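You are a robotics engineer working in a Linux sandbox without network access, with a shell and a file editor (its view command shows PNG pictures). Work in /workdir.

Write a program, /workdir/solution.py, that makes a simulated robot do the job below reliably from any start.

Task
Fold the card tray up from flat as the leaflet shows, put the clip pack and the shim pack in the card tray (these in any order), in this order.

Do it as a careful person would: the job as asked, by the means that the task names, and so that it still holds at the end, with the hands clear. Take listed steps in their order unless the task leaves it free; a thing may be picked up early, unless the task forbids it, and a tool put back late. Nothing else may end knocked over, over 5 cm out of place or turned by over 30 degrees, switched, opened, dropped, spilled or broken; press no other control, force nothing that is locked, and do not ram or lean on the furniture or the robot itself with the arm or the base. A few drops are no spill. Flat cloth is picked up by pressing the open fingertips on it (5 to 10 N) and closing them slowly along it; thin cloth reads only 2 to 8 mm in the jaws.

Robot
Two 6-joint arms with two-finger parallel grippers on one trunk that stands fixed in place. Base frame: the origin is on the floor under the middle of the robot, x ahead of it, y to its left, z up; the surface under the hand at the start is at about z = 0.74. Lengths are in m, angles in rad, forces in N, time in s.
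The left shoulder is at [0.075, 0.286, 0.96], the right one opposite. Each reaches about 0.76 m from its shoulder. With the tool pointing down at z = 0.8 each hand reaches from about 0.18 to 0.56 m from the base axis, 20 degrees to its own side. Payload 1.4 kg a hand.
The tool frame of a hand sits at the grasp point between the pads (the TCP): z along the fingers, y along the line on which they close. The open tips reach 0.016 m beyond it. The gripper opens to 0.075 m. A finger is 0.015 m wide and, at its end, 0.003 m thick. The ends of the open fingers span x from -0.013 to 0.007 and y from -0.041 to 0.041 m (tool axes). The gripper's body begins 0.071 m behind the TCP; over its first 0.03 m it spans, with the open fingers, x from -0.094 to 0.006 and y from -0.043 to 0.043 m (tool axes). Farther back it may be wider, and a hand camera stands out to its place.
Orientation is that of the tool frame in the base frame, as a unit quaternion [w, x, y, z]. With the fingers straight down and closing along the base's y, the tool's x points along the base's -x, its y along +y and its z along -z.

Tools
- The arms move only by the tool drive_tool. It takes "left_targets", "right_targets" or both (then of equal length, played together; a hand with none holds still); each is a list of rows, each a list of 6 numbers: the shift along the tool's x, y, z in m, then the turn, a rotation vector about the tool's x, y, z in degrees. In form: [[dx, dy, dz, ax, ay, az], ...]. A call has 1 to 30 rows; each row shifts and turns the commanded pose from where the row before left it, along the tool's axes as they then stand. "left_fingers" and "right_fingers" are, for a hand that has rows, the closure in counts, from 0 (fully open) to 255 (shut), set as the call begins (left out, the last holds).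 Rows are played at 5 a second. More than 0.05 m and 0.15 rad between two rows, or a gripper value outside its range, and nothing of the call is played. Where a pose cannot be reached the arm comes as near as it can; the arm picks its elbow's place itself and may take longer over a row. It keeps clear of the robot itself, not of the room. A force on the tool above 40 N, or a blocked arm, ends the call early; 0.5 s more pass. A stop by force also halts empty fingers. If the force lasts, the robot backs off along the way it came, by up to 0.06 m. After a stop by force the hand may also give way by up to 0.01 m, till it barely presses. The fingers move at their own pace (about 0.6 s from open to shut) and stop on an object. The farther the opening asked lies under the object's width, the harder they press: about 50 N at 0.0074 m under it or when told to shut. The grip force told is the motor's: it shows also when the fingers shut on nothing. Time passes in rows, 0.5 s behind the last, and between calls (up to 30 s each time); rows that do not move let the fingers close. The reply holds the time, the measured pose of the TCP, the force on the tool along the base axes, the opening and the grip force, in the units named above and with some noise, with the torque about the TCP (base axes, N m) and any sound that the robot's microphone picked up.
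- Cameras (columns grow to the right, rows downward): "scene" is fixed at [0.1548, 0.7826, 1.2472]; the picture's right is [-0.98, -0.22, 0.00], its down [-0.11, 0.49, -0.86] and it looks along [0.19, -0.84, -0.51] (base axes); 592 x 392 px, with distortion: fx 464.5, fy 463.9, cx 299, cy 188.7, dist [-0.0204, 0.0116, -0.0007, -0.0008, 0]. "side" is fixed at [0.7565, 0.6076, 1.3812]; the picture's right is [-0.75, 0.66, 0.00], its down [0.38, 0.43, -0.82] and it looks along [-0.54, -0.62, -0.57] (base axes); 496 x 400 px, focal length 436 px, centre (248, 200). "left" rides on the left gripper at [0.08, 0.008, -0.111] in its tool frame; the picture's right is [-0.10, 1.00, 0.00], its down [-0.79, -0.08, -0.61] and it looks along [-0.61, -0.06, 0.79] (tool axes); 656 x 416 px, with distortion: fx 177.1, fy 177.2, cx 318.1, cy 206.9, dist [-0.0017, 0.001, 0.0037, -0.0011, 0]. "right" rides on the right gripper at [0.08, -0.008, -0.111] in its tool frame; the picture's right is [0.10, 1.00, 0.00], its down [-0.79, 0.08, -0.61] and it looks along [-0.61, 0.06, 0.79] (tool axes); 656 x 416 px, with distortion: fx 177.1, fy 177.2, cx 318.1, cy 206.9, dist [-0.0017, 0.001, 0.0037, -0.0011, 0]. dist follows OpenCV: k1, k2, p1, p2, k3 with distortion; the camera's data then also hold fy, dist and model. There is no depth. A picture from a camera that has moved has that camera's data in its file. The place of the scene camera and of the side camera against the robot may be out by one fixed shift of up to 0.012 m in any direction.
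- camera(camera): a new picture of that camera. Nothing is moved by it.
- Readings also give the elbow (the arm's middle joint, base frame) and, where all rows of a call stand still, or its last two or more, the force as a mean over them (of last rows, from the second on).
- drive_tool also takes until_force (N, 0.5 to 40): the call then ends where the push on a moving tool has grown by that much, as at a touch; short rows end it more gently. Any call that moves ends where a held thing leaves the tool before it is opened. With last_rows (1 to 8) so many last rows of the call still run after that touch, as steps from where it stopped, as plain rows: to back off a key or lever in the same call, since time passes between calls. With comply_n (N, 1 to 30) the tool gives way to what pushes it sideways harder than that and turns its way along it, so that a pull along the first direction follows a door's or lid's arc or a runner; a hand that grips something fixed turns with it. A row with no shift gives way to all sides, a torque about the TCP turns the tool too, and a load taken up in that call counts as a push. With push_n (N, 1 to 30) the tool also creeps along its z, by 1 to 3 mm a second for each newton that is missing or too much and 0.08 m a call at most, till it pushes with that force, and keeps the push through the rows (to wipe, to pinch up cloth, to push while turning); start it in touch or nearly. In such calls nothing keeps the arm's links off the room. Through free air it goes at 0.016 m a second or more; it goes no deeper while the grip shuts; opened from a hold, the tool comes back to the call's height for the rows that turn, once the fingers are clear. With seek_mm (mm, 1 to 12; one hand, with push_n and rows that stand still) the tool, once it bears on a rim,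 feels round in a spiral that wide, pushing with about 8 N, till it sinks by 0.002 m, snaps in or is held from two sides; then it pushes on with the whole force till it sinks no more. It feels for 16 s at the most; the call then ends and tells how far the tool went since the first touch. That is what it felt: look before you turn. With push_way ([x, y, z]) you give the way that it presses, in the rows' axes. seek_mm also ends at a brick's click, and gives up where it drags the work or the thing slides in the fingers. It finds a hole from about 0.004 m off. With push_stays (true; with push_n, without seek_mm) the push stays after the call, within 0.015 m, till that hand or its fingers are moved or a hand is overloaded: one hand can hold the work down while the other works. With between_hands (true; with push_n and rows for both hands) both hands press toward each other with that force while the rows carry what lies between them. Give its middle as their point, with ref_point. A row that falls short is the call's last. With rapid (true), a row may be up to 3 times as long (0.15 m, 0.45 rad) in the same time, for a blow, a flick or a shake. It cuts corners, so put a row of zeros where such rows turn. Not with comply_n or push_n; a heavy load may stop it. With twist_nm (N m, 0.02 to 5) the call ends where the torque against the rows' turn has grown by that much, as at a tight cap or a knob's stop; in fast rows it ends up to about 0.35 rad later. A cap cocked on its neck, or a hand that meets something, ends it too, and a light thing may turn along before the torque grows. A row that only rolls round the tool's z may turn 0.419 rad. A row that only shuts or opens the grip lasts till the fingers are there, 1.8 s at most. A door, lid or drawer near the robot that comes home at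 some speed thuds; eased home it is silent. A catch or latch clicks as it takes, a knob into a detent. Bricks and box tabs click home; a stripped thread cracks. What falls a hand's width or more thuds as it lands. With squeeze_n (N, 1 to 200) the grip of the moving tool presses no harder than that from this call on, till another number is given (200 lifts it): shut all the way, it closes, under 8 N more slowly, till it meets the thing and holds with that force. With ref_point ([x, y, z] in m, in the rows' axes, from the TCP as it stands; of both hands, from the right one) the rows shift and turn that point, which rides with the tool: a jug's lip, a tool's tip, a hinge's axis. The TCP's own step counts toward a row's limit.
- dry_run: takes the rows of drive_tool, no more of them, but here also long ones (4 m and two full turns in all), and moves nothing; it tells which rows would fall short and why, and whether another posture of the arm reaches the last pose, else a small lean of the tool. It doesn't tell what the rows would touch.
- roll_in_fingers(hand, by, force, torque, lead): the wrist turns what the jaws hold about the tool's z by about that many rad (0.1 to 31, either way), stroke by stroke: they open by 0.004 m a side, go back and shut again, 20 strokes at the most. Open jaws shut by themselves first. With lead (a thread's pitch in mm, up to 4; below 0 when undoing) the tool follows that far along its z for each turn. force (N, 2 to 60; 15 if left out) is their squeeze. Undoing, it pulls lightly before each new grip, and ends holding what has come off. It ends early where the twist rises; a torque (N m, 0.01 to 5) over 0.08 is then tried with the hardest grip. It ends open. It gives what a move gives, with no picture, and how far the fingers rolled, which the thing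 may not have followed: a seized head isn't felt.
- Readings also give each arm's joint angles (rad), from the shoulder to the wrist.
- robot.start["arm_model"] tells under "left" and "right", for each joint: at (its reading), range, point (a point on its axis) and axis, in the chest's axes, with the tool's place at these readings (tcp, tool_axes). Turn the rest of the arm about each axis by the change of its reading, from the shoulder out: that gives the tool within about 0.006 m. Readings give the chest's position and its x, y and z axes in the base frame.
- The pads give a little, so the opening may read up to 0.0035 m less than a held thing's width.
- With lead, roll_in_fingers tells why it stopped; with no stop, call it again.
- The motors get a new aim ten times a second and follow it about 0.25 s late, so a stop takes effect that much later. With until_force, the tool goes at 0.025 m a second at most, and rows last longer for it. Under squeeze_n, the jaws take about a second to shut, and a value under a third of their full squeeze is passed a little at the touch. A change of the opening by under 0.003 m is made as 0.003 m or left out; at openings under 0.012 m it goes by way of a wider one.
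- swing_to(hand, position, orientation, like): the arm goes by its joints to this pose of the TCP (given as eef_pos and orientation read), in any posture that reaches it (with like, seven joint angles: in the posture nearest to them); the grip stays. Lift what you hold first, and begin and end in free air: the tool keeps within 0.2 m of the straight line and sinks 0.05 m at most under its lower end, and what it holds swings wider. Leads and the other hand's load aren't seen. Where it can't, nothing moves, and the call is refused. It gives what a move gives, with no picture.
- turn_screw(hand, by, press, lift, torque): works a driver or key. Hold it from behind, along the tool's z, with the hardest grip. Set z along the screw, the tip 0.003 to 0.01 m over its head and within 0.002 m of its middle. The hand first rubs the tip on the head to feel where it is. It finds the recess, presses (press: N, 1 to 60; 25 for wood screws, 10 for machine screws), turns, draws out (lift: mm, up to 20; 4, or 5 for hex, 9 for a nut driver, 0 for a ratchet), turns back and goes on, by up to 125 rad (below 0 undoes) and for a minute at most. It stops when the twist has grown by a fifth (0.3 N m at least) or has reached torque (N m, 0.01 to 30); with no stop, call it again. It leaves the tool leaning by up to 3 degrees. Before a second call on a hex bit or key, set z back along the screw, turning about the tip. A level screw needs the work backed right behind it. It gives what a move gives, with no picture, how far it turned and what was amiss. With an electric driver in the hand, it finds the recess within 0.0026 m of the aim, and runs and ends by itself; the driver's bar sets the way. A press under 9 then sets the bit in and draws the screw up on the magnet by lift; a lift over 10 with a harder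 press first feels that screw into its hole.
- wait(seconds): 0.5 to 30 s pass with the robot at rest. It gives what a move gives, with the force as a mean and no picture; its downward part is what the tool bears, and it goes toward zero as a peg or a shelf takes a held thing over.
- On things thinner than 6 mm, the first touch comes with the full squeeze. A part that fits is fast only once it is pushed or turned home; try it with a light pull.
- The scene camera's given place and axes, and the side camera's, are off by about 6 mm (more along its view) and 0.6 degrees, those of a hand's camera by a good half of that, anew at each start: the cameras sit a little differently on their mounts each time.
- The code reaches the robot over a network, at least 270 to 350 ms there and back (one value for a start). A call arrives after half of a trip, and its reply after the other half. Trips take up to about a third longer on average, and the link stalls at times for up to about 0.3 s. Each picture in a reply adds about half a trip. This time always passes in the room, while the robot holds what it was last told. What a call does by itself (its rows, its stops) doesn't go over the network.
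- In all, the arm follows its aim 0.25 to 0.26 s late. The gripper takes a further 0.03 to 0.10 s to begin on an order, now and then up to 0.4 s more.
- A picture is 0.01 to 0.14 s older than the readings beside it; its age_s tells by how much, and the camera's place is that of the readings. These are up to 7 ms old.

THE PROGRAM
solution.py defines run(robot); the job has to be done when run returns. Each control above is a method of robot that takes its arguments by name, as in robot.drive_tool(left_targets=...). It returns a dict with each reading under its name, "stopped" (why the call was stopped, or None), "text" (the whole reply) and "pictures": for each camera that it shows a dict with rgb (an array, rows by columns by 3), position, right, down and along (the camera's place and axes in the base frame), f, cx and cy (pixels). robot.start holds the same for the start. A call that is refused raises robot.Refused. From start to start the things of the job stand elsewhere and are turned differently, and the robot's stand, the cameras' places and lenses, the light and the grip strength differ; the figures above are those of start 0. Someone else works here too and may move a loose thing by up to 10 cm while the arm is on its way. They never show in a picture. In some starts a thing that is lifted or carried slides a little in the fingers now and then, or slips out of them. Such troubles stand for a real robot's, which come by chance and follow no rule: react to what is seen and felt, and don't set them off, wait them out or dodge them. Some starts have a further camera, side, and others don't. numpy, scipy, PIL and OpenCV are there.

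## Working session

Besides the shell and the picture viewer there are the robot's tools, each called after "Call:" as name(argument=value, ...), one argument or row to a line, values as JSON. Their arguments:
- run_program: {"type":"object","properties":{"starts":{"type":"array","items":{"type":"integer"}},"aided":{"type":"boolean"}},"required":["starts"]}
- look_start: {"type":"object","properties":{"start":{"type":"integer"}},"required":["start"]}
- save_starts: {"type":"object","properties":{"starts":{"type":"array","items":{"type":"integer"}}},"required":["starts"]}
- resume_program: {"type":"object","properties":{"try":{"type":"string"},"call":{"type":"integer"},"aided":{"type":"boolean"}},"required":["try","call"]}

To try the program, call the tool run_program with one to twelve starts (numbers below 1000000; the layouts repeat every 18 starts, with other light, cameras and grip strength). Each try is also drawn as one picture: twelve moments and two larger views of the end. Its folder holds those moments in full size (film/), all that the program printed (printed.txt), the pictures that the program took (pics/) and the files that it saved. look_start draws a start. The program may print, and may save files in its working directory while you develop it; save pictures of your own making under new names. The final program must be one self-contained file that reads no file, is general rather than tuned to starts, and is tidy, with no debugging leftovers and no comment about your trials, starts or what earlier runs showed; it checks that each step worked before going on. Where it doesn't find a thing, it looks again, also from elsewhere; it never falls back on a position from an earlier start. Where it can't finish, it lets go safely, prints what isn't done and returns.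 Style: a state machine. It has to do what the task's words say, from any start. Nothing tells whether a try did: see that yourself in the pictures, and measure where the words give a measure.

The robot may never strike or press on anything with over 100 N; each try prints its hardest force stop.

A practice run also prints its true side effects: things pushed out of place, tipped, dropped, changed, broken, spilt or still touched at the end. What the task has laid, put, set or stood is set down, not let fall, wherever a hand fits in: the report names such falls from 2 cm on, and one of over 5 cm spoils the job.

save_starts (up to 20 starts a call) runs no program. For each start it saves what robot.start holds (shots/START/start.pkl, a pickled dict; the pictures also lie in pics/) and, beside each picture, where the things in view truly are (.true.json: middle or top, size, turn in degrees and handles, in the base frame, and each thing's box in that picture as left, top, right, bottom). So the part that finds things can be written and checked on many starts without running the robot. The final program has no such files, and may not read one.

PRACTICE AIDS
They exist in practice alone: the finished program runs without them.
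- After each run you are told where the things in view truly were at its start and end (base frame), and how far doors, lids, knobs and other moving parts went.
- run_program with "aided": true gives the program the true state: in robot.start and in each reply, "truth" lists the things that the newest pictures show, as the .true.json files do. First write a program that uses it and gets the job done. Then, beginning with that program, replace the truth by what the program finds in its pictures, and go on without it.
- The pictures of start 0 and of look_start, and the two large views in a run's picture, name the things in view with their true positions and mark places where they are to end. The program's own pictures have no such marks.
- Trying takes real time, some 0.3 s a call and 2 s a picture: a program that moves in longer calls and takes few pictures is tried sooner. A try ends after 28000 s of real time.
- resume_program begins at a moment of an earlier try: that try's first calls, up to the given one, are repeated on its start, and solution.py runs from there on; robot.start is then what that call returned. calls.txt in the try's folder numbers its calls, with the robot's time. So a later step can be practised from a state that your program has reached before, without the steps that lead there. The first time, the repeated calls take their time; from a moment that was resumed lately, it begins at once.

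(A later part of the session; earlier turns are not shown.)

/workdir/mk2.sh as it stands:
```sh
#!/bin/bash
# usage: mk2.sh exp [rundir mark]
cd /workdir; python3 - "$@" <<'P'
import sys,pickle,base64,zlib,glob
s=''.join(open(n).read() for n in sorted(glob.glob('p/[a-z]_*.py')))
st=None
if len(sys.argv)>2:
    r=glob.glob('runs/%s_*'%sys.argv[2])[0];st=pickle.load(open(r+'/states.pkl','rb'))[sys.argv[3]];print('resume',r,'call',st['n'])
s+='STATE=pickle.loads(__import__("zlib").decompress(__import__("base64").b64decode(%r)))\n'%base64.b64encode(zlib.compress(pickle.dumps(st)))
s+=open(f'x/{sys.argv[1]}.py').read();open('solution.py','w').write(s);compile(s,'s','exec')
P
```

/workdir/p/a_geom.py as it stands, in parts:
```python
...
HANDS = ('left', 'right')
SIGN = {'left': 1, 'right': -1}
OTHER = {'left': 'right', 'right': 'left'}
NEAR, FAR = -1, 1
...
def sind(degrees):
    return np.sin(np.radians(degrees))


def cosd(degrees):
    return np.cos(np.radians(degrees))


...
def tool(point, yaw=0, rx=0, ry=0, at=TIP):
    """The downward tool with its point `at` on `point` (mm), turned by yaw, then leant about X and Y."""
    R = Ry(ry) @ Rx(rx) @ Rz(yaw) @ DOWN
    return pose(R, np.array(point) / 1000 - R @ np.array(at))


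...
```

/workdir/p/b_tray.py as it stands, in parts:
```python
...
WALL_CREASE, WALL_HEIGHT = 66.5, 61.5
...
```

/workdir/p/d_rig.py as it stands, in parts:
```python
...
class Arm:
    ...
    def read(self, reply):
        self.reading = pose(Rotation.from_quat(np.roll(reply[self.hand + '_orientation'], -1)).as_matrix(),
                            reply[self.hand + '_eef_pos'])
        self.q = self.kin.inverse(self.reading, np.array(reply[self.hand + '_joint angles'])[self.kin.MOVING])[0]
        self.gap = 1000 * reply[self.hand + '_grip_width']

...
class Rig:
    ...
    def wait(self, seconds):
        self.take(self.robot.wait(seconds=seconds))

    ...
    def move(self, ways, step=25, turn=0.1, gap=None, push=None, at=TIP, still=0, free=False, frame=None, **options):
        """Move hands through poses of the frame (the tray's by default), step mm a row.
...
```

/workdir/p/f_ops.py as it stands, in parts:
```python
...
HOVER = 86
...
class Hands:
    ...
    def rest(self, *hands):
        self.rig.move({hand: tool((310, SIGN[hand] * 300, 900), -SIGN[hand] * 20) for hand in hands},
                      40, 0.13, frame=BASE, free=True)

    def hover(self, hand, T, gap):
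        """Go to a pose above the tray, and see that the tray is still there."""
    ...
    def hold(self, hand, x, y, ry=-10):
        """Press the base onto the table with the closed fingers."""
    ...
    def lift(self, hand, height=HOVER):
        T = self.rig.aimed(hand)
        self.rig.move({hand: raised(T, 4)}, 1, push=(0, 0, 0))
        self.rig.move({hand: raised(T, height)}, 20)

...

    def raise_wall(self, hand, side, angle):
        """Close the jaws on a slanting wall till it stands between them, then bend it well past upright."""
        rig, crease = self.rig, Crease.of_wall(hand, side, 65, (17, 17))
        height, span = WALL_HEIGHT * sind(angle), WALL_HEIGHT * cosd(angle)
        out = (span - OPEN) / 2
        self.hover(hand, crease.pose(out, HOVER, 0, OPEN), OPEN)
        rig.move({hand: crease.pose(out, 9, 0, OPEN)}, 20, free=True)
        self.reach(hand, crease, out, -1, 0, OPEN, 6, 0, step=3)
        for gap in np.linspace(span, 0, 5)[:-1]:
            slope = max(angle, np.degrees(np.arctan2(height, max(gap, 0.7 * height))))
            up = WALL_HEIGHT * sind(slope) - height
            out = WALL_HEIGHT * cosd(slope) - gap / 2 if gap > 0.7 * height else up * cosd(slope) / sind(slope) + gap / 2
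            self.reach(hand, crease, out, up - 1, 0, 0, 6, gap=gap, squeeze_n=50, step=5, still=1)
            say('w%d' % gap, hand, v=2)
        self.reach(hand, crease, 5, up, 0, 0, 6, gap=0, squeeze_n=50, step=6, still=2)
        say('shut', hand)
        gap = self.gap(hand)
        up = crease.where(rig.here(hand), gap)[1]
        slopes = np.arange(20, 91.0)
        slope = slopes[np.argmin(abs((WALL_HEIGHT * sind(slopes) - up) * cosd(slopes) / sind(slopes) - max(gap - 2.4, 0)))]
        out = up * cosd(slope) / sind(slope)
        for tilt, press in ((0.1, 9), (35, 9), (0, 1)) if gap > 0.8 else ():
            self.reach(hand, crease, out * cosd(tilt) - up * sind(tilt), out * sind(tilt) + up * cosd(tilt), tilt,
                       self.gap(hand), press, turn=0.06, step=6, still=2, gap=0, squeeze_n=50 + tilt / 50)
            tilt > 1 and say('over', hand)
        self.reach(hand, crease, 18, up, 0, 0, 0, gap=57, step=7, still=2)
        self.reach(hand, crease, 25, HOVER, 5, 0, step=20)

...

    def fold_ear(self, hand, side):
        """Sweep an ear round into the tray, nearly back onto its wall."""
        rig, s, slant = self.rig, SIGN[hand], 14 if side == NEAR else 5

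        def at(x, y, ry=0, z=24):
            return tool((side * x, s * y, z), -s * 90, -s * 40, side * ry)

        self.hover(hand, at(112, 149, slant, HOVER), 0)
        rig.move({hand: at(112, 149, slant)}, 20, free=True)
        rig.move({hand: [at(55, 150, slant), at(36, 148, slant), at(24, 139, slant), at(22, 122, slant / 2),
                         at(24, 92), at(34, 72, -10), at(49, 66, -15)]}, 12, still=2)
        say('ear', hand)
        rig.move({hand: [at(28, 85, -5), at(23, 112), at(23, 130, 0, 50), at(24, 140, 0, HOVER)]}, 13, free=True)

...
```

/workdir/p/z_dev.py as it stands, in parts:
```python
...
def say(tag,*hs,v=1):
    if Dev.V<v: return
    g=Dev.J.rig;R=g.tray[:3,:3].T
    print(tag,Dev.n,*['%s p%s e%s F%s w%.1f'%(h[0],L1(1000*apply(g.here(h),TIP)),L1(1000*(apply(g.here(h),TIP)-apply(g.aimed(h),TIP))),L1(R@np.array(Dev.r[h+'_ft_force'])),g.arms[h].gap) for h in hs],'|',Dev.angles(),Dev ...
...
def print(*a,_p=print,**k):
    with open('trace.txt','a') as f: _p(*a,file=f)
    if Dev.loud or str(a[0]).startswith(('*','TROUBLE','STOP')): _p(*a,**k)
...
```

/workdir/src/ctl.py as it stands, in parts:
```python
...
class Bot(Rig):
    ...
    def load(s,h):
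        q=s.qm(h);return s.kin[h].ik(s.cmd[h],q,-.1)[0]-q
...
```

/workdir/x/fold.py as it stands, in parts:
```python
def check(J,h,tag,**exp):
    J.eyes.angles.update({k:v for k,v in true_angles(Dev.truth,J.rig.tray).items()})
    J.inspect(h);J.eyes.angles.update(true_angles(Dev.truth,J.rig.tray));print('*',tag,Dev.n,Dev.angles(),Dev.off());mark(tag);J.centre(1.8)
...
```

```bash
cd /workdir && cat p/c_vis.py p/e_eyes.py p/g_job.py p/z_dev.py x/fold.py
```

```text
# ---------------------------------------------------------------- pictures

CARD_WARMTH = 0.37


def blur(image, sigma):
    return cv2.GaussianBlur(image, (0, 0), sigma)


def disc(size):
    return cv2.getStructuringElement(cv2.MORPH_ELLIPSE, (size, size))


def grid(half_x, half_y, step):
    """Points (m) of a level plane as a picture, rows along Y; the arguments are in mm."""
    x, y = np.meshgrid(np.arange(-half_x, half_x + step / 2, step), np.arange(-half_y, half_y + step / 2, step))
    return np.stack([x, y, 0 * x], -1) / 1000


class View:
    """A picture, its lens, and its colours measured against the grey of the room."""

    def __init__(self, picture):
        self.lens = picture
        self.pose = from_axes([picture[key] for key in ('right', 'down', 'along')], picture['position'])
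        red, green, blue = np.log(picture['rgb'].astype(np.float32) + 3).transpose(2, 0, 1)
        self.light = (red + green + blue) / 3
        warm, greenish = red - blue, green - (red + blue) / 2
        soft_warm, soft_light = blur(warm, 1.5), blur(self.light, 1.5)
        bright = (soft_light > np.percentile(soft_light, 90) - 0.9) & (picture['rgb'].max(2) < 250)
        grey = np.percentile(soft_warm[bright], 30)
        for _ in range(3):
            neutral = bright & (np.abs(soft_warm - grey) < 0.15)
            grey = np.median(soft_warm[neutral])
        self.warm, self.greenish = warm - grey, greenish - np.median(greenish[neutral])
        self.card = np.where(blur(self.greenish, 1) < 0.2, self.warm / CARD_WARMTH, 0).astype(np.float32)
        dark = (soft_warm - grey < CARD_WARMTH / 2) & (soft_light < np.median(soft_light[neutral]) - 0.5)
        dark = cv2.morphologyEx(dark.astype(np.uint8), cv2.MORPH_OPEN, disc(7))
        self.clear = 1 - cv2.dilate(dark, disc(9)).astype(np.float32)

    def project(self, points):
        """Pixels of points that are given in the camera's frame."""
        lens = self.lens
        depth = np.maximum(points[..., 2], 1e-3)
        x, y = points[..., 0] / depth, points[..., 1] / depth
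        k1, k2, p1, p2, k3 = lens.get('dist', np.zeros(5))
        r = np.minimum(x * x + y * y, 6)
        scale = 1 + r * (k1 + r * (k2 + r * k3))
        xs, ys = np.clip(x, -3, 3), np.clip(y, -3, 3)
        return np.stack([lens['f'] * (x * scale + 2 * p1 * xs * ys + p2 * (r + 2 * xs * xs)) + lens['cx'],
                         lens.get('fy', lens['f']) * (y * scale + p1 * (r + 2 * ys * ys) + 2 * p2 * xs * ys)
                         + lens['cy']], -1)

    def sample(self, T, points, *maps):
        """The maps' values at a grid of points, which T takes into the camera's frame."""
        at = self.project(apply(T, points)).astype(np.float32)
        return [cv2.remap(m, at[..., 0], at[..., 1], cv2.INTER_LINEAR) for m in maps]


def match(evidence, template, yaws, step):
    """Slide and turn a template over the evidence; both are centred pictures with step mm a pixel.

    Gives the best score and the template's pose against the evidence's centre.
    """
    size = int(np.hypot(*template.shape)) | 1
    padded = cv2.copyMakeBorder(evidence, *[size // 2] * 4, cv2.BORDER_CONSTANT)
    centre = (np.array(template.shape[::-1]) - 1) / 2
    best = (-np.inf, None)
    for yaw in yaws:
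        turn = cv2.getRotationMatrix2D(tuple(centre), -float(yaw), 1)
        turn[:, 2] += size // 2 - centre
        _, score, _, at = cv2.minMaxLoc(
            cv2.matchTemplate(padded, cv2.warpAffine(template, turn, (size, size)), cv2.TM_CCORR))
        if score > best[0]:
            x, y = (at - (np.array(evidence.shape[::-1]) - 1) / 2) * step / 1000
            best = (score, flat_pose(x, y, yaw, 0))
    return best


def shrink(image, step):
    """Every step-th pixel of a centred picture, smoothed, with the centre kept."""
    rows, columns = (np.array(image.shape) // 2) % step
    return np.ascontiguousarray(blur(image, step / 2)[rows::step, columns::step])


def find_blank(sights, blank, span, yaws):
    """Search (view, frame) pairs for the blank's outline; gives the share matched and its pose in the frame."""
    step = 5
    points = grid(*span, step)
    votes, weight = 0, 0
    for view, T in sights:
        card, clear = view.sample(T, points, np.clip(blur(view.card, 1), 0, 1), view.clear)
        votes, weight = votes + clear * (2 * card - 1), weight + clear
    inside = shrink(cv2.copyMakeBorder(blank, *[20] * 4, cv2.BORDER_CONSTANT), step)
    template = 2 * inside - cv2.dilate(inside, disc(15))
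    score, found = match(votes / np.maximum(weight, 1), template, yaws, step)
    return score / np.abs(template).sum(), found


def align(view, T, template, sigmas, mask=1.0, prior=(0.02, 0.1)):
    """Refine the pose T (in the camera's frame) of a flat template, 1 px/mm, from coarse to fine.

    Gives the pose, the correlation reached and the information matrix of the pose.
    """
    points = grid(*np.array(template.shape[::-1]) // 2, 1)
    card = np.clip(view.card, -0.3, 1.3)
    for sigma in sigmas:
        seen, clear = view.sample(T, points, card, view.clear)
        clear = ((clear > 0.99) * mask).astype(np.float32)
        cover = blur(clear, sigma)
        seen, wanted = (blur(image * clear, sigma) / (cover + 1e-4) for image in (seen, template))
        used = np.zeros(clear.shape, bool)
        stride = max(1, int(sigma / 1.5))
        used[::stride, ::stride] = True
        used &= (cover > 0.8) & (clear > 0)
        if used.sum() < 100:
            return T, 0.0, None
        gy, gx = (g[used] for g in np.gradient((seen + wanted) / 2, 0.001))
        x, y, _ = points[used].T
        eye = inv(T)[:3, 3]
        gz = (gx * (x - eye[0]) + gy * (y - eye[1])) / eye[2]
        J = np.stack([gx, gy, gz, gz * y, -gz * x, gy * x - gx * y, -wanted[used], -np.ones(len(x)), -x, -y], 1)
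        error = (wanted - seen)[used]
        trust = 10 / (1 + ((points[used] - eye) ** 2).sum(1) / 0.15 ** 2)
        weight = trust
        for _ in range(3):
            information = (J.T * weight) @ J + np.diag([prior[0] ** -2] * 3 + [prior[1] ** -2] * 3 + [10, 10, 1, 1])
            change = np.linalg.solve(information, (J.T * weight) @ error)
            weight = trust / (1 + ((error - J @ change) / 0.15) ** 2)
        T = T @ from_six(change)
    return T, np.nan_to_num(np.corrcoef(seen[used], wanted[used])[0, 1]), information[:6, :6]


def find_fingertip(view, guess, along):
    """The pixel of a dark finger's end near guess, or None; along is the finger's way in the picture."""
    fine = 4
    across = np.array([-along[1], along[0]])
    a, b = np.meshgrid(np.arange(-20 * fine, 20 * fine + 1) / fine, np.arange(-18 * fine, 26 * fine + 1) / fine)
    at = (guess + a[..., None] * across - b[..., None] * along).astype(np.float32)
    patch = cv2.remap(np.exp(view.light), at[..., 0], at[..., 1], cv2.INTER_CUBIC)
    finger, ground = np.percentile(patch[-6 * fine:], 8), np.median(patch[:20 * fine])
    count, labels = cv2.connectedComponents((patch < (finger + ground) / 2).astype(np.uint8))
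    roots = np.bincount(labels[-1], minlength=count) * (np.arange(count) > 0)
    if ground < 1.5 * finger or not roots.any():
        return None
    shape = labels == roots.argmax()
    top = np.argmax(shape.sum(1) >= 1.5 * fine)
    end = shape[top + 2 * fine:top + 5 * fine]
    if top < 2 or not end.size or not 3 * fine < end.sum(1).mean() < 10 * fine:
        return None
    return guess + a[0][np.nonzero(end)[1]].mean() * across - b[top, 0] * along


# ---------------------------------------------------------------- keeping track of the tray

BASE_GRID = grid(62, 104, 1)
BASE_PATCH = np.s_[260 - 104:260 + 105, 150 - 62:150 + 63]


def ink(card, size):
    """Thin marks on the card, and where there is card around them."""
    ground = cv2.morphologyEx(card, cv2.MORPH_CLOSE, disc(size))
    return ground - card, cv2.erode(cv2.morphologyEx(card, cv2.MORPH_CLOSE, disc(size + 2)), disc(3)) > 0.6


class Eyes:
    """Keeps track of the tray: its pose, its folds and the print on its base."""

    def __init__(self, rig):
        self.rig = rig
        self.blank = draw_blank()
        self.print_sum, self.print_weight = 1e-3 * self.blank[BASE_PATCH], 1e-3
        self.angles = dict(FLAT)

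    def flat(self):
        return self.angles == FLAT

    def find(self, views):
        """Search the whole bench for the flat blank."""
        bench = flat_pose(0.42, 0, 0)
        share, found = find_blank([(view, inv(view.pose) @ bench) for view in views], self.blank,
                                  (420, 650), np.arange(-90, 90, 4))
        if share > 0.3:
            self.rig.tray = bench @ found
            self.rig.loosen()
        return share > 0.3

    def look(self, hand):
        """Measure the tray's pose with this hand's camera. Gives the picture, or None if it is not seen."""
        view = self.rig.view(hand)
        self.rig.arms[hand].sight_fingers(view)
        expected = inv(view.pose) @ self.rig.tray
        for wide in (False, True):
            T, information = (self.by_outline if self.flat() else self.by_print)(view, expected, wide)
            for _ in range(0 if T is None else 2):
                if self.rig.fuse(hand, T, information):
                    view.pose, view.tray = self.rig.camera_pose(hand), T
                    if self.flat():
                        self.learn_print(view)
                    return view
                self.rig.loosen(0.1)
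        return None

    def by_outline(self, view, T, wide):
        if wide:
            T = T @ find_blank([(view, T)], self.blank, (300, 400), np.arange(-32, 33, 4))[1]
        T, self.quality, information = align(view, T, self.blank, [12, 12, 8, 8, 5, 5, 3, 2, 1.5, 1])
        return (T, information) if self.quality > 0.8 else (None, None)

    def learn_print(self, view):
        seen, clear = view.sample(view.tray, BASE_GRID, np.clip(view.card, -0.3, 1.3), view.clear)
        eye = inv(view.tray)[:3, 3]
        sharpness = (0.15 * eye[2] / ((BASE_GRID - eye) ** 2).sum(-1)) ** 3
        weight = (sharpness * (clear > 0.99) * ink(seen, 11)[1]).astype(np.float32)
        if (weight > 0).mean() > 0.3:
            self.print_sum = self.print_sum + weight * seen / np.median(seen[weight > 0])
            self.print_weight = self.print_weight + weight
            self.blank[BASE_PATCH] = self.print_sum / self.print_weight

    def by_print(self, view, T, wide):
        step, reach, turn = (2, 150, 40) if wide else (2, 45, 16)
        seen, clear = view.sample(T, grid(62 + reach + reach % 2, 104 + reach + reach % 2, step),
                                  np.clip(blur(view.card, 0.7), -0.3, 1.6), view.clear)
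        marks, on_card = ink(seen, 7)
        marks = np.minimum(marks, 0.6) * on_card * (clear > 0.99)
        wanted = ink(shrink(self.blank[BASE_PATCH], step), 7)[0]
        T = T @ match(marks - blur(marks, 4), wanted - blur(wanted, 4), np.arange(-turn, turn + 1, 2), step)[1]
        seen, = view.sample(T, BASE_GRID, view.card)
        T, self.quality, information = align(view, T, self.blank[BASE_PATCH], [2, 2, 1.5, 1, 1],
                                             self.open_floor(T) * ink(seen, 11)[1], (0.01, 0.04))
        return (T, information) if self.quality > 0.6 else (None, None)

    def open_floor(self, T):
        """The part of the base that no raised panel hides from the camera."""
        eye = inv(T)[:3, 3]
        mask = np.ones(BASE_GRID.shape[:2], np.uint8)
        for name, corners in panels(self.angles).items():
            if name != 'base' and corners[:, 2].max() < eye[2] - 0.01:
                shadow = eye + (corners - eye) * eye[2] / (eye[2] - corners[:, 2:])
                cv2.fillPoly(mask, [np.round((shadow - BASE_GRID[0, 0])[:, :2] * 1000).astype(np.int32)], 0)
        return cv2.erode(mask, disc(7))


# ---------------------------------------------------------------- the job

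class Job:
    def __init__(self, robot):
        self.rig = Rig(robot)
        self.eyes = Eyes(self.rig)
        self.hands = Hands(self.rig, self.eyes)
        self.fixed_cameras = [name for name in robot.start['pictures'] if name not in HANDS]

    def survey(self):
        rig = self.rig
        self.views = []
        for x, y, z, yaw in ((300, 330, 935, 35), (330, 170, 935, 0), (400, 200, 920, -25)):
            rig.move({h: tool((x, SIGN[h] * y, z), -SIGN[h] * yaw) for h in HANDS}, 40, 0.13, gap=OPEN,
                     frame=BASE, free=True)
            if not self.views:
                self.views = [rig.view(name) for name in self.fixed_cameras]
            self.views += [rig.view(hand) for hand in HANDS]
            if self.eyes.find(self.views):
                for hand in HANDS:
                    self.eyes.look(hand)

    def centre(self, slack=1.0):
        for _ in range(5):
            x, y, _, _, _, yaw = to_six(inv(self.work) @ self.rig.tray)
            if max(abs(x) / 0.012, abs(y) / 0.02, abs(yaw) / 0.06) < slack:
                return
            self.hands.drag(self.work)
            self.hands.rest(*HANDS)
            slack = 1.0

    def inspect(self, hand):
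        s = SIGN[hand]
        self.hands.rest(OTHER[hand])
        self.rig.loosen()
        self.rig.move({hand: tool((-15, s * 60, 100), 0, -s * 8)}, 35, 0.13, gap=0, free=True)
        return self.eyes.look(hand)



# ================================================================ development harness
import pickle, copy, time
np.set_printoptions(precision=4, suppress=True, linewidth=200)
class Dev:
    n=0;log=[];states={};truth=None;last={};J=None;V=1;r=None
    @staticmethod
    def things(): return {t['name']:t for t in Dev.truth or []}
    @staticmethod
    def angles():
        sh={'right':'R','left':'L','front':'f','back':'b','ear':'E','outer':'O','inner':'I','wall':'','top':'T'}
        return ' '.join(sorted(''.join(sh[w] for w in n.split()[2:])+'=%.0f'%t['now'] for n,t in Dev.things().items() if 'now' in t and abs(t['now'])>1.4))
    @staticmethod
    def off():
        t=Dev.things().get('card tray');T=Dev.J.rig.tray
        return '' if not t else 'tray(%.0f %.0f %.0f)%s off(%.0f %.0f %.0f)'%(*np.array(t['centre'][:2])*1000,wrap(t['yaw']+90),' TILT%d'%t['tilt'] if t['tilt'] else '',*(T[:2,3]-t['centre'][:2])*1000,wrap(yaw_of(T)-t['yaw']-90))
L1=lambda v:'('+' '.join('%.0f'%x for x in v)+')'
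class Proxy:
    def __init__(s,robot): s.robot=robot;s.start=robot.start;s.Refused=robot.Refused;Dev.truth=robot.start.get('truth');Dev.r=robot.start
    def __getattr__(s,k):
        def f(**a):
            r=getattr(s.robot,k)(**a);Dev.n+=1;Dev.truth=r.get('truth') or Dev.truth
            if k!='camera':
                Dev.r=r;Dev.log.append(dict(kind=k,n=Dev.n,a={i:v for i,v in a.items() if 'targets' not in i},r={i:v for i,v in r.items() if i!='pictures'}))
                if r['stopped'] and (Dev.V>1 or 'held thing' not in r['stopped']): print('STOP',Dev.n,r['stopped'][:110])
                for l in r['text'].split('\n'):
                    if not l.startswith(('t:','left_','right_','chest','stops so')) and 'joints allow' not in l and l.strip() and not (r['stopped'] and r['stopped'] in l): print('  !',Dev.n,l[:200])
            else: Dev.log.append(dict(kind='cam',n=Dev.n,name=a['camera'],c=r['pictures'][a['camera']],truth=r.get('truth')))
            return r
        return f
def say(tag,*hs,v=1):
    if Dev.V<v: return
    g=Dev.J.rig;R=g.tray[:3,:3].T
    print(tag,Dev.n,*['%s p%s e%s F%s w%.1f'%(h[0],L1(1000*apply(g.here(h),TIP)),L1(1000*(apply(g.here(h),TIP)-apply(g.aimed(h),TIP))),L1(R@np.array(Dev.r[h+'_ft_force'])),g.arms[h].gap) for h in hs],'|',Dev.angles(),Dev.off())
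def mark(name):
    J=Dev.J;d=lambda o,*ex:{k:v for k,v in o.__dict__.items() if k not in ex}
    Dev.states[name]=copy.deepcopy(dict(n=Dev.n,job=d(J,'rig','eyes','views','hands'),rig=d(J.rig,'robot','arms'),eyes=d(J.eyes,'rig'),arms={h:dict(d(a,'kin'),kin=a.kin.__dict__) for h,a in J.rig.arms.items()}))
    if Dev.V>0: print('MARK',name,Dev.n)
def restore(robot,st):
    J=Job.__new__(Job);J.__dict__.update(st['job']);J.rig=Rig.__new__(Rig);J.rig.__dict__.update(st['rig']);J.rig.robot=robot;J.rig.arms={}
    for h,a in st['arms'].items():
        A=J.rig.arms[h]=Arm.__new__(Arm);A.__dict__.update(a);A.kin=Kinematics.__new__(Kinematics);A.kin.__dict__.update(a['kin'])
    J.eyes=Eyes.__new__(Eyes);J.eyes.__dict__.update(st['eyes']);J.eyes.rig=J.rig;Dev.n=st['n']
    if 'Hands' in globals(): J.hands=Hands(J.rig,J.eyes)
    return J
_look=Eyes.look
def _l(s,hand,*a,**k):
    b=s.rig.here(hand);T0=s.rig.tray;cam=s.rig.camera_pose(hand);a0=dict(s.angles);v=_look(s,hand,*a,**k);e=[e for e in Dev.log if e['kind']=='cam'][-1]
    e.update(before=inv(cam)@T0,after=inv(s.rig.camera_pose(hand))@s.rig.tray,seen=v and v.tray,tray=s.rig.tray,angles0=a0,angles=dict(s.angles),gap=s.rig.arms[hand].gap)
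    if Dev.V>0: print('look',hand[0],Dev.n,'ok' if v else 'FAILED','q%.2f s%.0f'%(s.quality,getattr(s.rig,'surprise',0)),'tip',L1(1000*(apply(s.rig.here(hand),TIP)-apply(b,TIP))),Dev.off())
    return v
Eyes.look=_l
def true_angles(truth,tray):
    A={};T={t['name']:t for t in truth or []}
    for n,t in T.items():
        if 'now' not in t: continue
        x,y,_=apply(inv(tray),t['pivot']);side=1 if x>0 else -1;end=1 if y>0 else -1
        A[('ear',side,end) if 'ear' in n else ('outer',end) if 'outer' in n else ('inner',end) if 'inner' in n else ('top',end) if 'top' in n else ('wall',side)]=t['now']
    return A
def print(*a,_p=print,**k):
    with open('trace.txt','a') as f: _p(*a,file=f)
    if Dev.loud or str(a[0]).startswith(('*','TROUBLE','STOP')): _p(*a,**k)
Dev.loud=True
def run(robot):
    Dev.loud=False
    robot=Proxy(robot);t0=time.process_time();Dev.J=J=restore(robot,STATE) if STATE else Job(robot)
    try: job(J)
    except Trouble as e: print('TROUBLE',e)
    finally:
        mark('end');print('cpu %.0f'%(time.process_time()-t0));pickle.dump(Dev.states,open('states.pkl','wb'));pickle.dump(dict(log=Dev.log,blank=J.eyes.blank),open('log.pkl','wb'))
def check(J,h,tag,**exp):
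    J.eyes.angles.update({k:v for k,v in true_angles(Dev.truth,J.rig.tray).items()})
    J.inspect(h);J.eyes.angles.update(true_angles(Dev.truth,J.rig.tray));print('*',tag,Dev.n,Dev.angles(),Dev.off());mark(tag);J.centre(1.8)
def job(J):
    H=J.hands;A=J.eyes.angles
    if not STATE:
        J.survey();T=J.rig.tray;J.work=flat_pose(np.clip(T[0,3]-.07,.39,.42),np.clip(T[1,3],-.02,.06),0);J.centre();H.rest(*HANDS)
        for h in HANDS: H.calibrate(h)
        mark('cal')
    h='left' if J.work[1,3]>=0 else 'right';o=OTHER[h]
    for side in(NEAR,FAR):
        for k in range(3):
            if A['wall',side]<12: H.pinch_wall(h,side);check(J,h,'pinch%d_%d'%(side,k))
        for k in range(2):
            if 12<=A['wall',side]<50: H.raise_wall(h,side,A['wall',side]);check(J,h,'raise%d_%d'%(side,k))
        if A['wall',side]<50: return
    for side in(NEAR,FAR):
        if max(A['ear',s,e] for s in(1,-1) for e in(1,-1))<30 and A['wall',side]<78:
            H.rest(h);H.hold(o,*((14,56,-10) if side==NEAR else(-25,56,-17)));H.break_wall(h,side,150);H.rest(h);H.lift(o);check(J,o,'break%d'%side)
    for h in HANDS:
        o=OTHER[h];s=SIGN[h]
        if min(A['ear',side,s] for side in(1,-1))<45:
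            H.rest(h);H.hold(o,-5,45)
            for side in(FAR,NEAR):
                if A['ear',side,s]<45: H.fold_ear(h,side);A.update(true_angles(Dev.truth,J.rig.tray))
            H.rest(h);H.lift(o);check(J,o,'ears'+h)
    for h in HANDS:
        o=OTHER[h];s=SIGN[h]
        if A['outer',s]>85: continue
        H.rest(h);H.hold(o,-15,60)
        for k in range(3):
            if A['inner',s]+A['top',s]<5: H.pinch_flap(h);J.eyes.look(h);A.update(true_angles(Dev.truth,J.rig.tray));print('* flap',Dev.n,Dev.angles())
        mark('flap'+h);H.raise_flap(h);mark('plough'+h);ok=H.roll_end(h);H.rest(h);check(J,o,'end'+h)
        if not ok: return
```

```bash
cd /workdir && cat runs/062_start16/trace.txt | cut -c1-260; cat mont.py; ls runs/062_start16
```

```text
look l 6 ok q0.96 s4 tip (5 -18 -2) tray(491 -5 2) off(-6 -13 -3)
look r 7 ok q0.83 s4 tip (-21 7 1) tray(491 -5 2) off(-1 -11 -3)
look l 11 ok q0.97 s1 tip (-10 -8 -1) tray(491 -5 2) off(1 -10 -3)
look r 12 ok q0.97 s5 tip (8 -8 -4) tray(491 -5 2) off(-2 -4 -2)
look l 16 ok q0.96 s2 tip (13 -2 -2) tray(491 -5 2) off(-1 0 -2)
look r 17 ok q0.97 s4 tip (-2 3 2) tray(491 -5 2) off(-2 -4 -2)
look l 19 ok q0.96 s15 tip (-8 7 -1) tray(491 -5 2) off(-2 -8 -2)
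look r 20 ok q0.95 s4 tip (2 -5 0) tray(491 -5 2) off(-3 -8 -2)
look l 27 ok q0.96 s0 tip (-4 0 -0) tray(434 -8 1) off(-2 -8 -1)
look r 28 ok q0.96 s6 tip (1 -2 -2) tray(434 -8 1) off(-4 -6 -1)
look l 32 ok q0.95 s7 tip (-2 -1 -2) tray(434 -8 1) off(-2 -7 -1)
look l 34 ok q0.95 s2 tip (0 0 0) tray(434 -8 1) off(-1 -7 -1)
look l 36 ok q0.93 s3 tip (3 3 -0) tray(434 -8 1) off(-3 -6 -1)
look l 38 ok q0.96 s3 tip (0 1 -1) tray(434 -8 1) off(-2 -8 -1)
look l 40 ok q0.97 s4 tip (1 -1 -0) tray(434 -8 1) off(-2 -8 -1)
look l 42 ok q0.96 s1 tip (1 1 -0) tray(434 -8 1) off(-2 -8 -1)
look l 44 ok q0.97 s5 tip (-2 2 -0) tray(434 -8 1) off(-1 -9 -1)
look r 47 ok q0.95 s7 tip (1 4 -0) tray(434 -8 1) off(-4 -12 -1)
look r 49 ok q0.96 s3 tip (1 1 0) tray(434 -8 1) off(-4 -13 -1)
look r 51 ok q0.90 s2 tip (1 -3 -1) tray(434 -8 1) off(-6 -14 -1)
look r 53 ok q0.88 s4 tip (-2 -0 -1) tray(434 -8 1) off(-5 -13 -1)
look r 55 ok q0.94 s3 tip (-1 0 -1) tray(434 -8 1) off(-5 -13 -1)
look r 57 ok q0.93 s2 tip (-1 -1 -1) tray(434 -8 1) off(-5 -13 -1)
look r 59 ok q0.96 s4 tip (-2 -1 1) tray(434 -8 1) off(-5 -13 -1)
MARK cal 60
look r 62 ok q0.94 s7 tip (0 -1 1) tray(434 -8 1) off(-5 -13 -1)
look r 65 ok q0.89 s4 tip (-1 -1 -1) tray(434 -8 1) off(-5 -13 -1)
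pinch 70 r p(-109 -70 -5) e(-12 -4 -3) F(1 1 27) w59.5 |  tray(429 -9 0) off(-0 -12 -0)
lift14 71 r p(-104 -69 6) e(-8 -3 -2) F(-2 1 23) w58.8 | f=17 tray(429 -9 0) off(-0 -12 -0)
lift28 72 r p(-99 -70 13) e(-6 -3 -2) F(-3 -1 19) w58.8 | f=30 tray(429 -9 0) off(-0 -12 -0)
lift42 73 r p(-92 -70 20) e(-4 -3 -1) F(-6 1 17) w58.6 | f=44 tray(429 -9 0) off(-0 -12 -0)
look r 79 ok q0.96 s0 tip (5 2 0) tray(429 -9 0) off(-4 -14 -1)
* pinch-1_0 79 f=22 tray(429 -9 0) off(-4 -14 -1)
MARK pinch-1_0 79
look r 81 ok q0.84 s1 tip (-0 -1 -1) tray(429 -9 0) off(-4 -14 -1)
shut 89 r p(-67 -59 39) e(4 3 10) F(-5 -3 13) w2.9 | f=86 tray(433 -6 -1) off(-8 -17 -0)
over 91 r p(-40 -59 31) e(6 2 -2) F(-5 -2 8) w2.7 | f=123 tray(432 -6 -1) off(-7 -17 -0)
look r 97 ok q0.95 s1 tip (1 -2 0) tray(427 -7 1) off(-3 -13 -2)
* raise-1_0 97 f=64 tray(427 -7 1) off(-3 -13 -2)
MARK raise-1_0 97
look r 99 ok q0.89 s2 tip (-2 -1 -1) tray(427 -7 1) off(-2 -13 -2)
look r 102 ok q0.73 s3 tip (-2 -1 -1) tray(427 -7 1) off(-1 -13 -2)
pinch 107 r p(93 -65 -10) e(-4 1 -7) F(3 3 24) w67.0 | f=64 tray(427 -7 0) off(-1 -13 -1)
lift14 108 r p(92 -65 3) e(-1 1 -5) F(3 -1 20) w61.0 | b=17 f=64 tray(427 -7 0) off(-1 -13 -1)
lift28 109 r p(87 -66 9) e(0 0 -5) F(6 1 17) w59.2 | b=30 f=64 tray(427 -7 0) off(-1 -13 -1)
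lift42 111 r p(63 -67 -3) e(-19 -1 -22) F(2 0 12) w0.0 | b=9 f=64 tray(427 -7 0) off(-1 -13 -1)
look r 116 ok q0.96 s1 tip (12 -7 -0) tray(417 0 0) off(-2 -13 -2)
* pinch1_0 116 b=9 f=64 tray(417 0 0) off(-2 -13 -2)
MARK pinch1_0 116
look r 118 ok q0.88 s3 tip (-1 -1 -0) tray(417 0 0) off(-2 -13 -2)
look r 121 ok q0.64 s1 tip (-1 -1 -0) tray(417 0 0) off(-2 -13 -2)
pinch 126 r p(93 -65 -9) e(-4 1 -7) F(-2 -0 25) w68.5 | b=9 f=64 tray(418 0 0) off(-3 -13 -2)
lift14 127 r p(93 -66 4) e(1 1 -4) F(2 -0 16) w60.1 | b=27 f=64 tray(418 0 0) off(-3 -13 -2)
lift28 128 r p(85 -65 11) e(-0 1 -3) F(5 -0 15) w58.0 | b=40 f=64 tray(413 0 -1) off(2 -13 -1)
lift42 129 r p(79 -65 17) e(-2 1 -2) F(2 -2 17) w57.5 | b=54 f=64 tray(411 1 -1) off(4 -14 -1)
look r 135 ok q0.96 s0 tip (15 -3 0) tray(405 3 -2) off(-2 -12 -2)
* pinch1_1 135 b=28 f=64 tray(405 3 -2) off(-2 -12 -2)
MARK pinch1_1 135
look r 137 ok q0.90 s2 tip (-1 -1 0) tray(405 3 -2) off(-2 -12 -2)
shut 146 r p(79 -62 39) e(7 -0 16) F(2 -1 8) w8.5 | b=50 f=63 tray(381 5 -3) off(22 -14 -1)
over 148 r p(49 -62 53) e(-7 -0 14) F(-5 -3 16) w7.0 | b=88 f=63 tray(384 5 -2) off(19 -14 -2)
look r 154 ok q0.96 s0 tip (7 -8 -0) tray(399 11 -4) off(-2 -12 -1)
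* raise1_0 154 b=44 f=63 tray(399 11 -4) off(-2 -12 -1)
MARK raise1_0 154
look l 156 ok q0.94 s4 tip (3 1 1) tray(399 11 -4) off(-4 -12 -1)
look r 157 ok q0.94 s1 tip (1 0 0) tray(399 11 -4) off(-4 -12 -1)
look l 164 ok q0.94 s1 tip (4 1 -0) tray(416 6 -2) off(-6 -14 -2)
look r 165 ok q0.93 s2 tip (-1 -0 1) tray(416 6 -2) off(-5 -13 -2)
look l 168 ok q0.94 s1 tip (1 1 0) tray(416 6 -2) off(-5 -13 -2)
look r 169 ok q0.93 s1 tip (-0 0 0) tray(416 6 -2) off(-5 -13 -2)
look l 176 ok q0.94 s0 tip (1 0 -0) tray(421 5 -2) off(-5 -13 -1)
look r 177 ok q0.94 s1 tip (1 -0 0) tray(421 5 -2) off(-5 -13 -1)
look r 180 ok q0.90 s3 tip (-2 -1 -1) tray(421 5 -2) off(-4 -12 -1)
shut 188 r p(68 -64 -0) e(-3 -3 -9) F(7 2 2) w3.2 | b=87 f=63 tray(421 4 -1) off(-4 -11 -2)
over 190 r p(60 -65 11) e(-8 -4 10) F(1 -1 26) w2.9 | b=113 f=62 tray(416 3 -1) TILT5 off(1 -10 -2)
STOP 191 stopped in row 5 (right hand): the force on the tool passed its limit at 40 N (the readings are from after the
TROUBLE stopped in row 5 (right hand): the force on the tool passed its limit at 40 N (the readings are from after the stop); the commanded pose is now the measured one
MARK end 191
cpu 28
import sys,glob,pickle,cv2,numpy as np
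# mont.py run n1,n2.. [scale] [crop x0,y0,x1,y1]
r=glob.glob('runs/%s_*'%sys.argv[1])[0];d=pickle.load(open(r+'/log.pkl','rb'))
C=[e for e in d['log'] if e['kind']=='cam']
if sys.argv[2].startswith('-'): C=C[int(sys.argv[2]):]
elif ':' in sys.argv[2]: a,b=map(int,sys.argv[2].split(':'));C=[e for e in C if a<=e['n']<=b]
elif sys.argv[2]!='all': C=[e for e in C if str(e['n']) in sys.argv[2].split(',')]
sc=float(sys.argv[3]) if len(sys.argv)>3 else 1
ims=[]
for e in C:
    im=np.zeros((416,656,3),np.uint8);a=e['c']['rgb'][:416,:656,::-1];im[:a.shape[0],:a.shape[1]]=a
    if len(sys.argv)>4: x0,y0,x1,y1=map(int,sys.argv[4].split(','));im=im[y0:y1,x0:x1]
    im=cv2.resize(im,None,fx=sc,fy=sc,interpolation=cv2.INTER_CUBIC if sc>1 else cv2.INTER_AREA);cv2.putText(im,'%d %s'%(e['n'],e['name']),(3,15),0,.55,(0,255,255),1);ims.append(im)
k=max(1,min(len(ims),1990//ims[0].shape[1]))
if len(ims)==4 and k==3:k=2
while len(ims)%k: ims.append(ims[0]*0)
cv2.imwrite('v/a.png',np.vstack([np.hstack(ims[i:i+k]) for i in range(0,len(ims),k)]))
calls.txt
film
film.png
log.pkl
pics
printed.txt
solution.py
states.pkl
trace.txt
```

```bash
cd /workdir && cat > lv.py <<'E'
import sys,glob,pickle,numpy as np
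r=glob.glob('runs/%s_*'%sys.argv[1])[0];d=pickle.load(open(r+'/log.pkl','rb'))
a,b=map(int,sys.argv[2].split(':'));hs=sys.argv[3:] or['left','right']
sh={'right':'R','left':'L','front':'f','back':'b','ear':'E','outer':'O','inner':'I','wall':'','top':'T'}
L=lambda v:'('+' '.join('%.0f'%x for x in v)+')'
for e in d['log']:
    if not a<=e['n']<=b or e['kind']=='cam': continue
    r=e['r'];T={t['name']:t for t in r.get('truth') or []};t=T.get('card tray')
    print(e['n'],'t%.1f'%r['t'],*['%s p%s F%s w%.1f g%.0f'%(h[0],L(np.array(r[h+'_eef_pos'])*1000),L(r[h+'_ft_force']),r[h+'_grip_width']*1000,r[h+'_gripper_force']) for h in hs],'|',' '.join(sorted(''.join(sh[w] for w in n.split()[2:])+'=%.0f'%t['now'] for n,t in T.items() if 'now' in t and abs(t['now'])>1.4)),t and '%s yaw%.0f tilt%.0f'%(L(np.array(t['centre'])*1000),t['yaw'],t['tilt']),(r['stopped'] or '')[:60])
E
python3 lv.py 062 80:96 right; echo; python3 lv.py 062 136:153 right; echo;  python3 lv.py 062 179:192 right
```

```text
80 t157.9 r p(330 -69 850) F(4 3 -1) w74.7 g0 | f=22 (429 -9 741) yaw-90 tilt0 
82 t160.1 r p(328 -70 851) F(4 4 -1) w74.7 g0 | f=22 (429 -9 741) yaw-90 tilt0 
83 t162.2 r p(329 -67 774) F(-0 -0 1) w74.7 g0 | f=22 (429 -9 741) yaw-90 tilt0 
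84 t163.9 r p(323 -71 764) F(-1 -1 9) w74.7 g0 | f=22 (429 -9 742) yaw-90 tilt0 
85 t165.4 r p(327 -70 764) F(-1 -2 8) w58.2 g4 | f=22 (428 -9 742) yaw-90 tilt0 
86 t166.9 r p(325 -68 770) F(3 1 3) w44.6 g6 | f=27 (431 -8 742) yaw-90 tilt0 
87 t168.4 r p(325 -68 780) F(-2 -1 1) w29.5 g6 | f=38 (433 -8 742) yaw-91 tilt0 
88 t170.1 r p(334 -69 794) F(-2 -1 2) w15.5 g13 | f=55 (435 -7 742) yaw-91 tilt0 
89 t172.2 r p(356 -67 803) F(-5 -3 13) w2.9 g14 | f=86 (433 -6 741) yaw-91 tilt0 
90 t173.9 r p(356 -68 804) F(-2 -2 4) w2.9 g15 | f=86 (432 -6 741) yaw-91 tilt0 
91 t177.4 r p(391 -72 787) F(-6 -2 8) w2.7 g13 | f=123 (432 -6 742) yaw-91 tilt0 
92 t180.9 r p(355 -70 805) F(3 1 2) w2.7 g13 | f=90 (425 -7 741) yaw-90 tilt0 
93 t182.9 r p(340 -69 801) F(4 1 -1) w57.2 g0 | f=64 (427 -7 742) yaw-89 tilt0 
94 t184.3 r p(337 -66 852) F(-1 0 -2) w57.2 g0 | f=64 (427 -7 742) yaw-89 tilt0 
95 t185.9 r p(333 -69 852) F(0 1 -2) w57.2 g0 | f=64 (427 -7 742) yaw-89 tilt0 
96 t189.9 r p(412 -62 865) F(-6 -3 0) w0.0 g42 | f=64 (427 -7 742) yaw-89 tilt0 

136 t285.1 r p(491 -62 854) F(-8 -4 -0) w75.0 g0 | b=28 f=64 (405 3 741) yaw-92 tilt0 
138 t287.4 r p(491 -61 855) F(-7 -4 0) w75.0 g0 | b=28 f=64 (405 3 741) yaw-92 tilt0 
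139 t289.5 r p(491 -59 775) F(-1 -1 2) w75.0 g0 | b=28 f=64 (405 3 741) yaw-92 tilt0 
140 t291.2 r p(485 -61 763) F(0 -1 8) w74.9 g0 | b=28 f=64 (405 3 741) yaw-92 tilt0 
141 t292.7 r p(486 -61 763) F(-0 0 8) w54.3 g2 | b=30 f=64 (399 5 742) yaw-93 tilt0 
142 t294.8 r p(487 -62 771) F(0 0 5) w40.6 g2 | b=34 f=63 (394 4 742) yaw-92 tilt0 
143 t297.8 r p(484 -61 789) F(-2 -2 1) w27.0 g0 | b=29 f=63 (381 5 741) yaw-93 tilt0 stopped in row 3 (right hand): the held thing left the tool;
144 t298.9 r p(486 -63 785) F(1 -0 2) w27.0 g0 | b=29 f=63 (381 5 741) yaw-93 tilt0 
145 t300.9 r p(487 -60 787) F(7 2 4) w17.0 g19 | b=30 f=63 (381 5 742) yaw-93 tilt0 
146 t302.8 r p(476 -60 804) F(2 -1 8) w8.5 g53 | b=50 f=63 (381 5 741) yaw-93 tilt0 
147 t304.9 r p(475 -63 805) F(-4 -1 8) w6.9 g44 | b=55 f=63 (381 5 741) yaw-93 tilt0 
148 t308.4 r p(435 -57 819) F(-5 -3 16) w7.0 g45 | b=88 f=63 (384 5 741) yaw-92 tilt0 
149 t312.0 r p(486 -56 814) F(-4 -1 4) w4.9 g33 | b=68 f=63 (404 11 742) yaw-93 tilt0 
150 t313.5 r p(486 -59 805) F(-6 -3 0) w56.8 g0 | b=44 f=63 (399 11 741) yaw-94 tilt0 
151 t315.0 r p(494 -58 859) F(7 3 -0) w56.8 g0 | b=44 f=63 (399 11 741) yaw-94 tilt0 
152 t316.4 r p(491 -59 857) F(6 2 -1) w56.8 g0 | b=44 f=63 (399 11 741) yaw-94 tilt0 
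153 t320.7 r p(390 -46 865) F(5 3 -0) w0.0 g41 | b=44 f=63 (399 11 741) yaw-94 tilt0 

179 t365.7 r p(505 -60 855) F(-8 -4 -1) w75.0 g0 | b=44 f=63 (421 5 741) yaw-92 tilt0 
181 t367.9 r p(506 -58 855) F(-6 -3 -1) w75.0 g0 | b=44 f=63 (421 5 741) yaw-92 tilt0 
182 t370.1 r p(504 -56 775) F(-1 -1 1) w75.0 g0 | b=44 f=63 (421 5 741) yaw-92 tilt0 
183 t371.9 r p(500 -58 763) F(3 0 10) w74.9 g0 | b=44 f=63 (421 5 741) yaw-92 tilt0 
184 t373.4 r p(495 -57 763) F(0 -0 8) w44.2 g2 | b=51 f=63 (418 5 742) yaw-92 tilt0 
185 t374.9 r p(494 -57 765) F(6 3 3) w33.5 g2 | b=57 f=63 (417 5 741) yaw-91 tilt0 
186 t377.0 r p(491 -58 765) F(2 0 1) w23.3 g1 | b=67 f=63 (418 4 741) yaw-91 tilt0 
187 t378.6 r p(487 -58 765) F(7 3 4) w11.6 g2 | b=78 f=63 (420 4 741) yaw-91 tilt0 
188 t380.1 r p(483 -58 766) F(7 2 2) w3.2 g11 | b=87 f=63 (421 4 741) yaw-91 tilt0 
189 t381.8 r p(482 -58 764) F(4 1 10) w3.1 g10 | b=88 f=63 (421 4 741) yaw-91 tilt0 
190 t385.3 r p(462 -57 778) F(1 -1 26) w2.9 g55 | b=113 f=62 (416 3 748) yaw-91 tilt5 
191 t387.1 r p(469 -58 770) F(2 2 4) w2.3 g55 | b=113 f=62 (417 4 742) yaw-91 tilt0 stopped in row 5 (right hand): the force on the tool passed 
```

```bash
cd /workdir && python3 mont.py 062 135,137,154,180 && ls src x; ls runs | tail -70 | tr '\n' ' '
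```

```text
src:
ctl.py
d1.py
d2.py
d3.py
e1.py
e10.py
e11.py
e12.py
e13.py
e14.py
e15.py
e16.py
e17.py
e18.py
e19.py
e2.py
e20.py
e21.py
e22.py
e23.py
e24.py
e25.py
e3.py
e4.py
e5.py
e6.py
e7.py
e8.py
e9.py
hull.py
lib.py
ops.py
vis.py

x:
cal.py
fold.py
002_start0 003_start6 004_start6 005_start6 006_start6 007_start6 008_start6 009_start6 010_start0 011_start0 012_start16 013_start6 014_start6 015_start6 016_start6 017_start6 018_start6 019_start6 020_start6 021_start11 021_start6 022_start6 023_start6 024_start6 025_start6 026_start6 027_start6 028_start6 029_start6 030_start6 031_start6 032_start6 033_start6 034_start6 035_start6 036_start6 037_start6 038_start6 039_start6 040_start6 041_start6 042_start6 043_start6 044_start6 045_start6 046_start6 047_start6 048_start6 049_start6 050_start6 051_start6 052_start6 053_start6 054_start6 055_start6 056_start6 057_start6 059_start6 060_start6 061_start1 061_start16 061_start5 062_start16 
```

View /workdir/runs/062_start16/film.png

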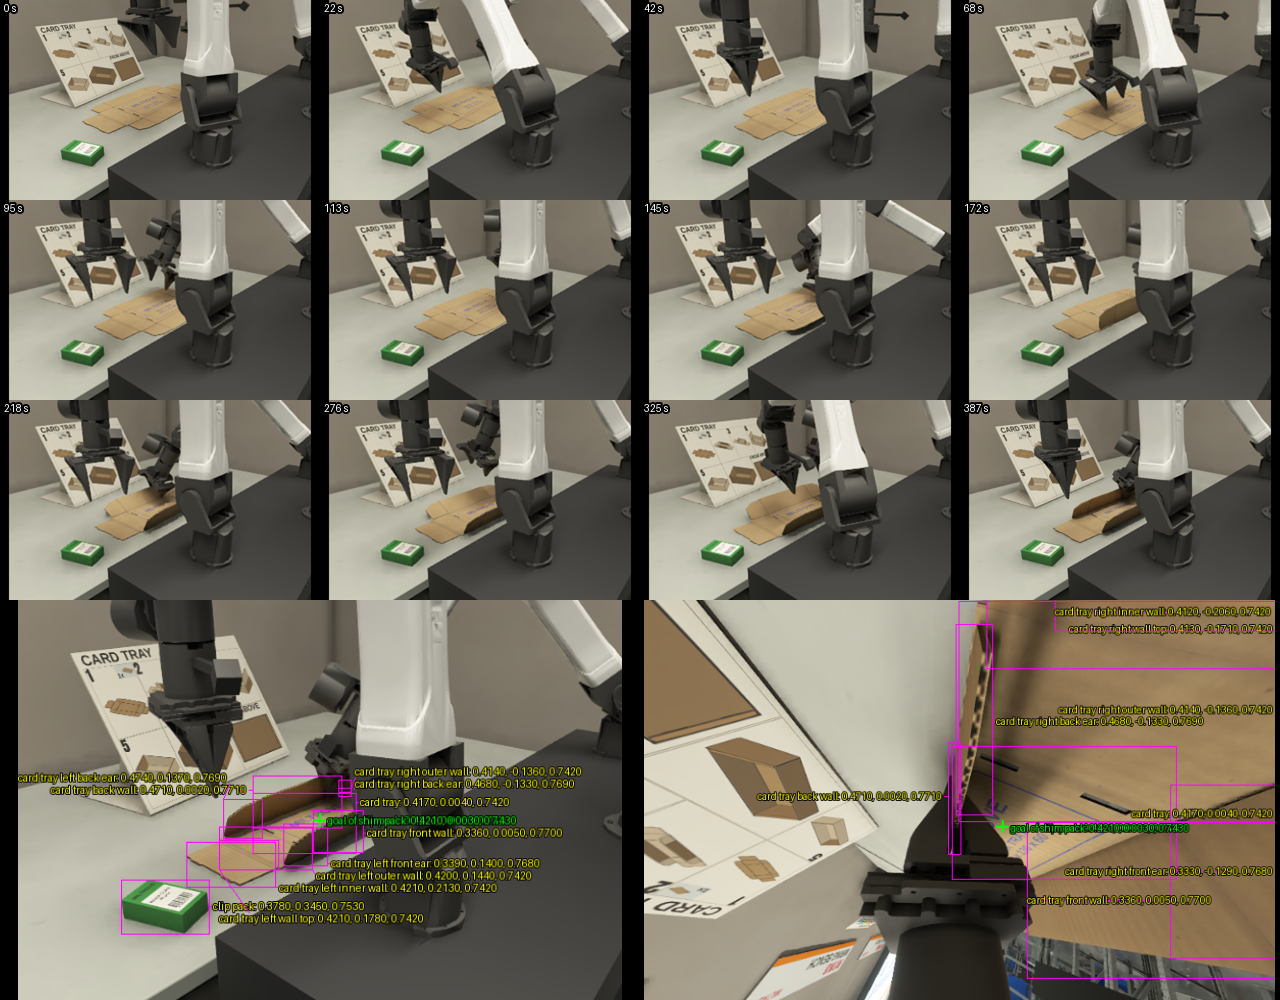

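```bash
cd /workdir && cp p/f_ops.py v/f_ops_old1.py && python3 - <<'E'
s=open('p/f_ops.py').read()
a=s.index("    def raise_wall(");b=s.index("    def fold_ear(")
s=s[:a]+'''    def raise_wall(self, hand, side, start, top):
        """Push a slanting wall up by its edge and far down into the tray, so that it springs back to upright."""
        rig, s, radius = self.rig, SIGN[hand], 47

        def at(out, up, slant=0):
            return tool((side * (WALL_CREASE + out), s * 62, up), -s * 90, -s * 22, side * slant)

        def behind(angle, clear=0):
            if angle >= 90:
                return at(radius * cosd(angle) + 4 * sind(angle) + clear, radius * sind(angle) - 1.5 * cosd(angle) - 1.5)
            up = WALL_HEIGHT * sind(angle) - np.interp(angle, (start, 90), (24, 16))
            return at(WALL_HEIGHT * cosd(angle) + 4 + clear, max(up, -1), np.interp(angle, (45, 90), (10, 0)))

        def force(angle):
            size = min(10 * (angle - max(start, angle / 2)), 620) / radius
            return np.array([-side * max(3, 0.6 * size * sind(angle)), 0, size * cosd(angle)])

        self.hover(hand, at(WALL_HEIGHT * cosd(start) + 16, HOVER, 10), 0)
        rig.move({hand: behind(start, 16)}, 20, free=True)
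        say('beside', hand)
        for angle in [start] + [a for a in (30, 45, 65, 90, 115, top) if a > start + 5]:
            rig.move({hand: behind(angle)}, 5, push=force(angle), still=1)
            say('up%d' % angle, hand)
        rig.wait(3)
        rig.move({hand: behind(115)}, 10, push=force(90))
        rig.move({hand: [behind(90), at(24, 50), at(28, HOVER)]}, 12, push=(0, 0, 0))

'''+s[b:]
open('p/f_ops.py','w').write(s)
s=open('x/fold.py').read()
a=s.index("        for k in range(2):\n            if 12<=");b=s.index("    for h in HANDS:\n        o=OTHER[h];s=SIGN[h]\n        if min(")
s=s[:a]+'''        for k in range(2):
            if 12<=A['wall',side]<75:
                H.rest(h);H.hold(o,*((14,56,-10) if side==NEAR else(-25,56,-17)));H.raise_wall(h,side,A['wall',side],150);H.rest(h);H.lift(o);check(J,h,'raise%d_%d'%(side,k))
        if A['wall',side]<50: return
'''+s[b:]
open('x/fold.py','w').write(s)
E
./mk2.sh fold 062 pinch-1_0
```

```text
resume runs/062_start16 call 79
```

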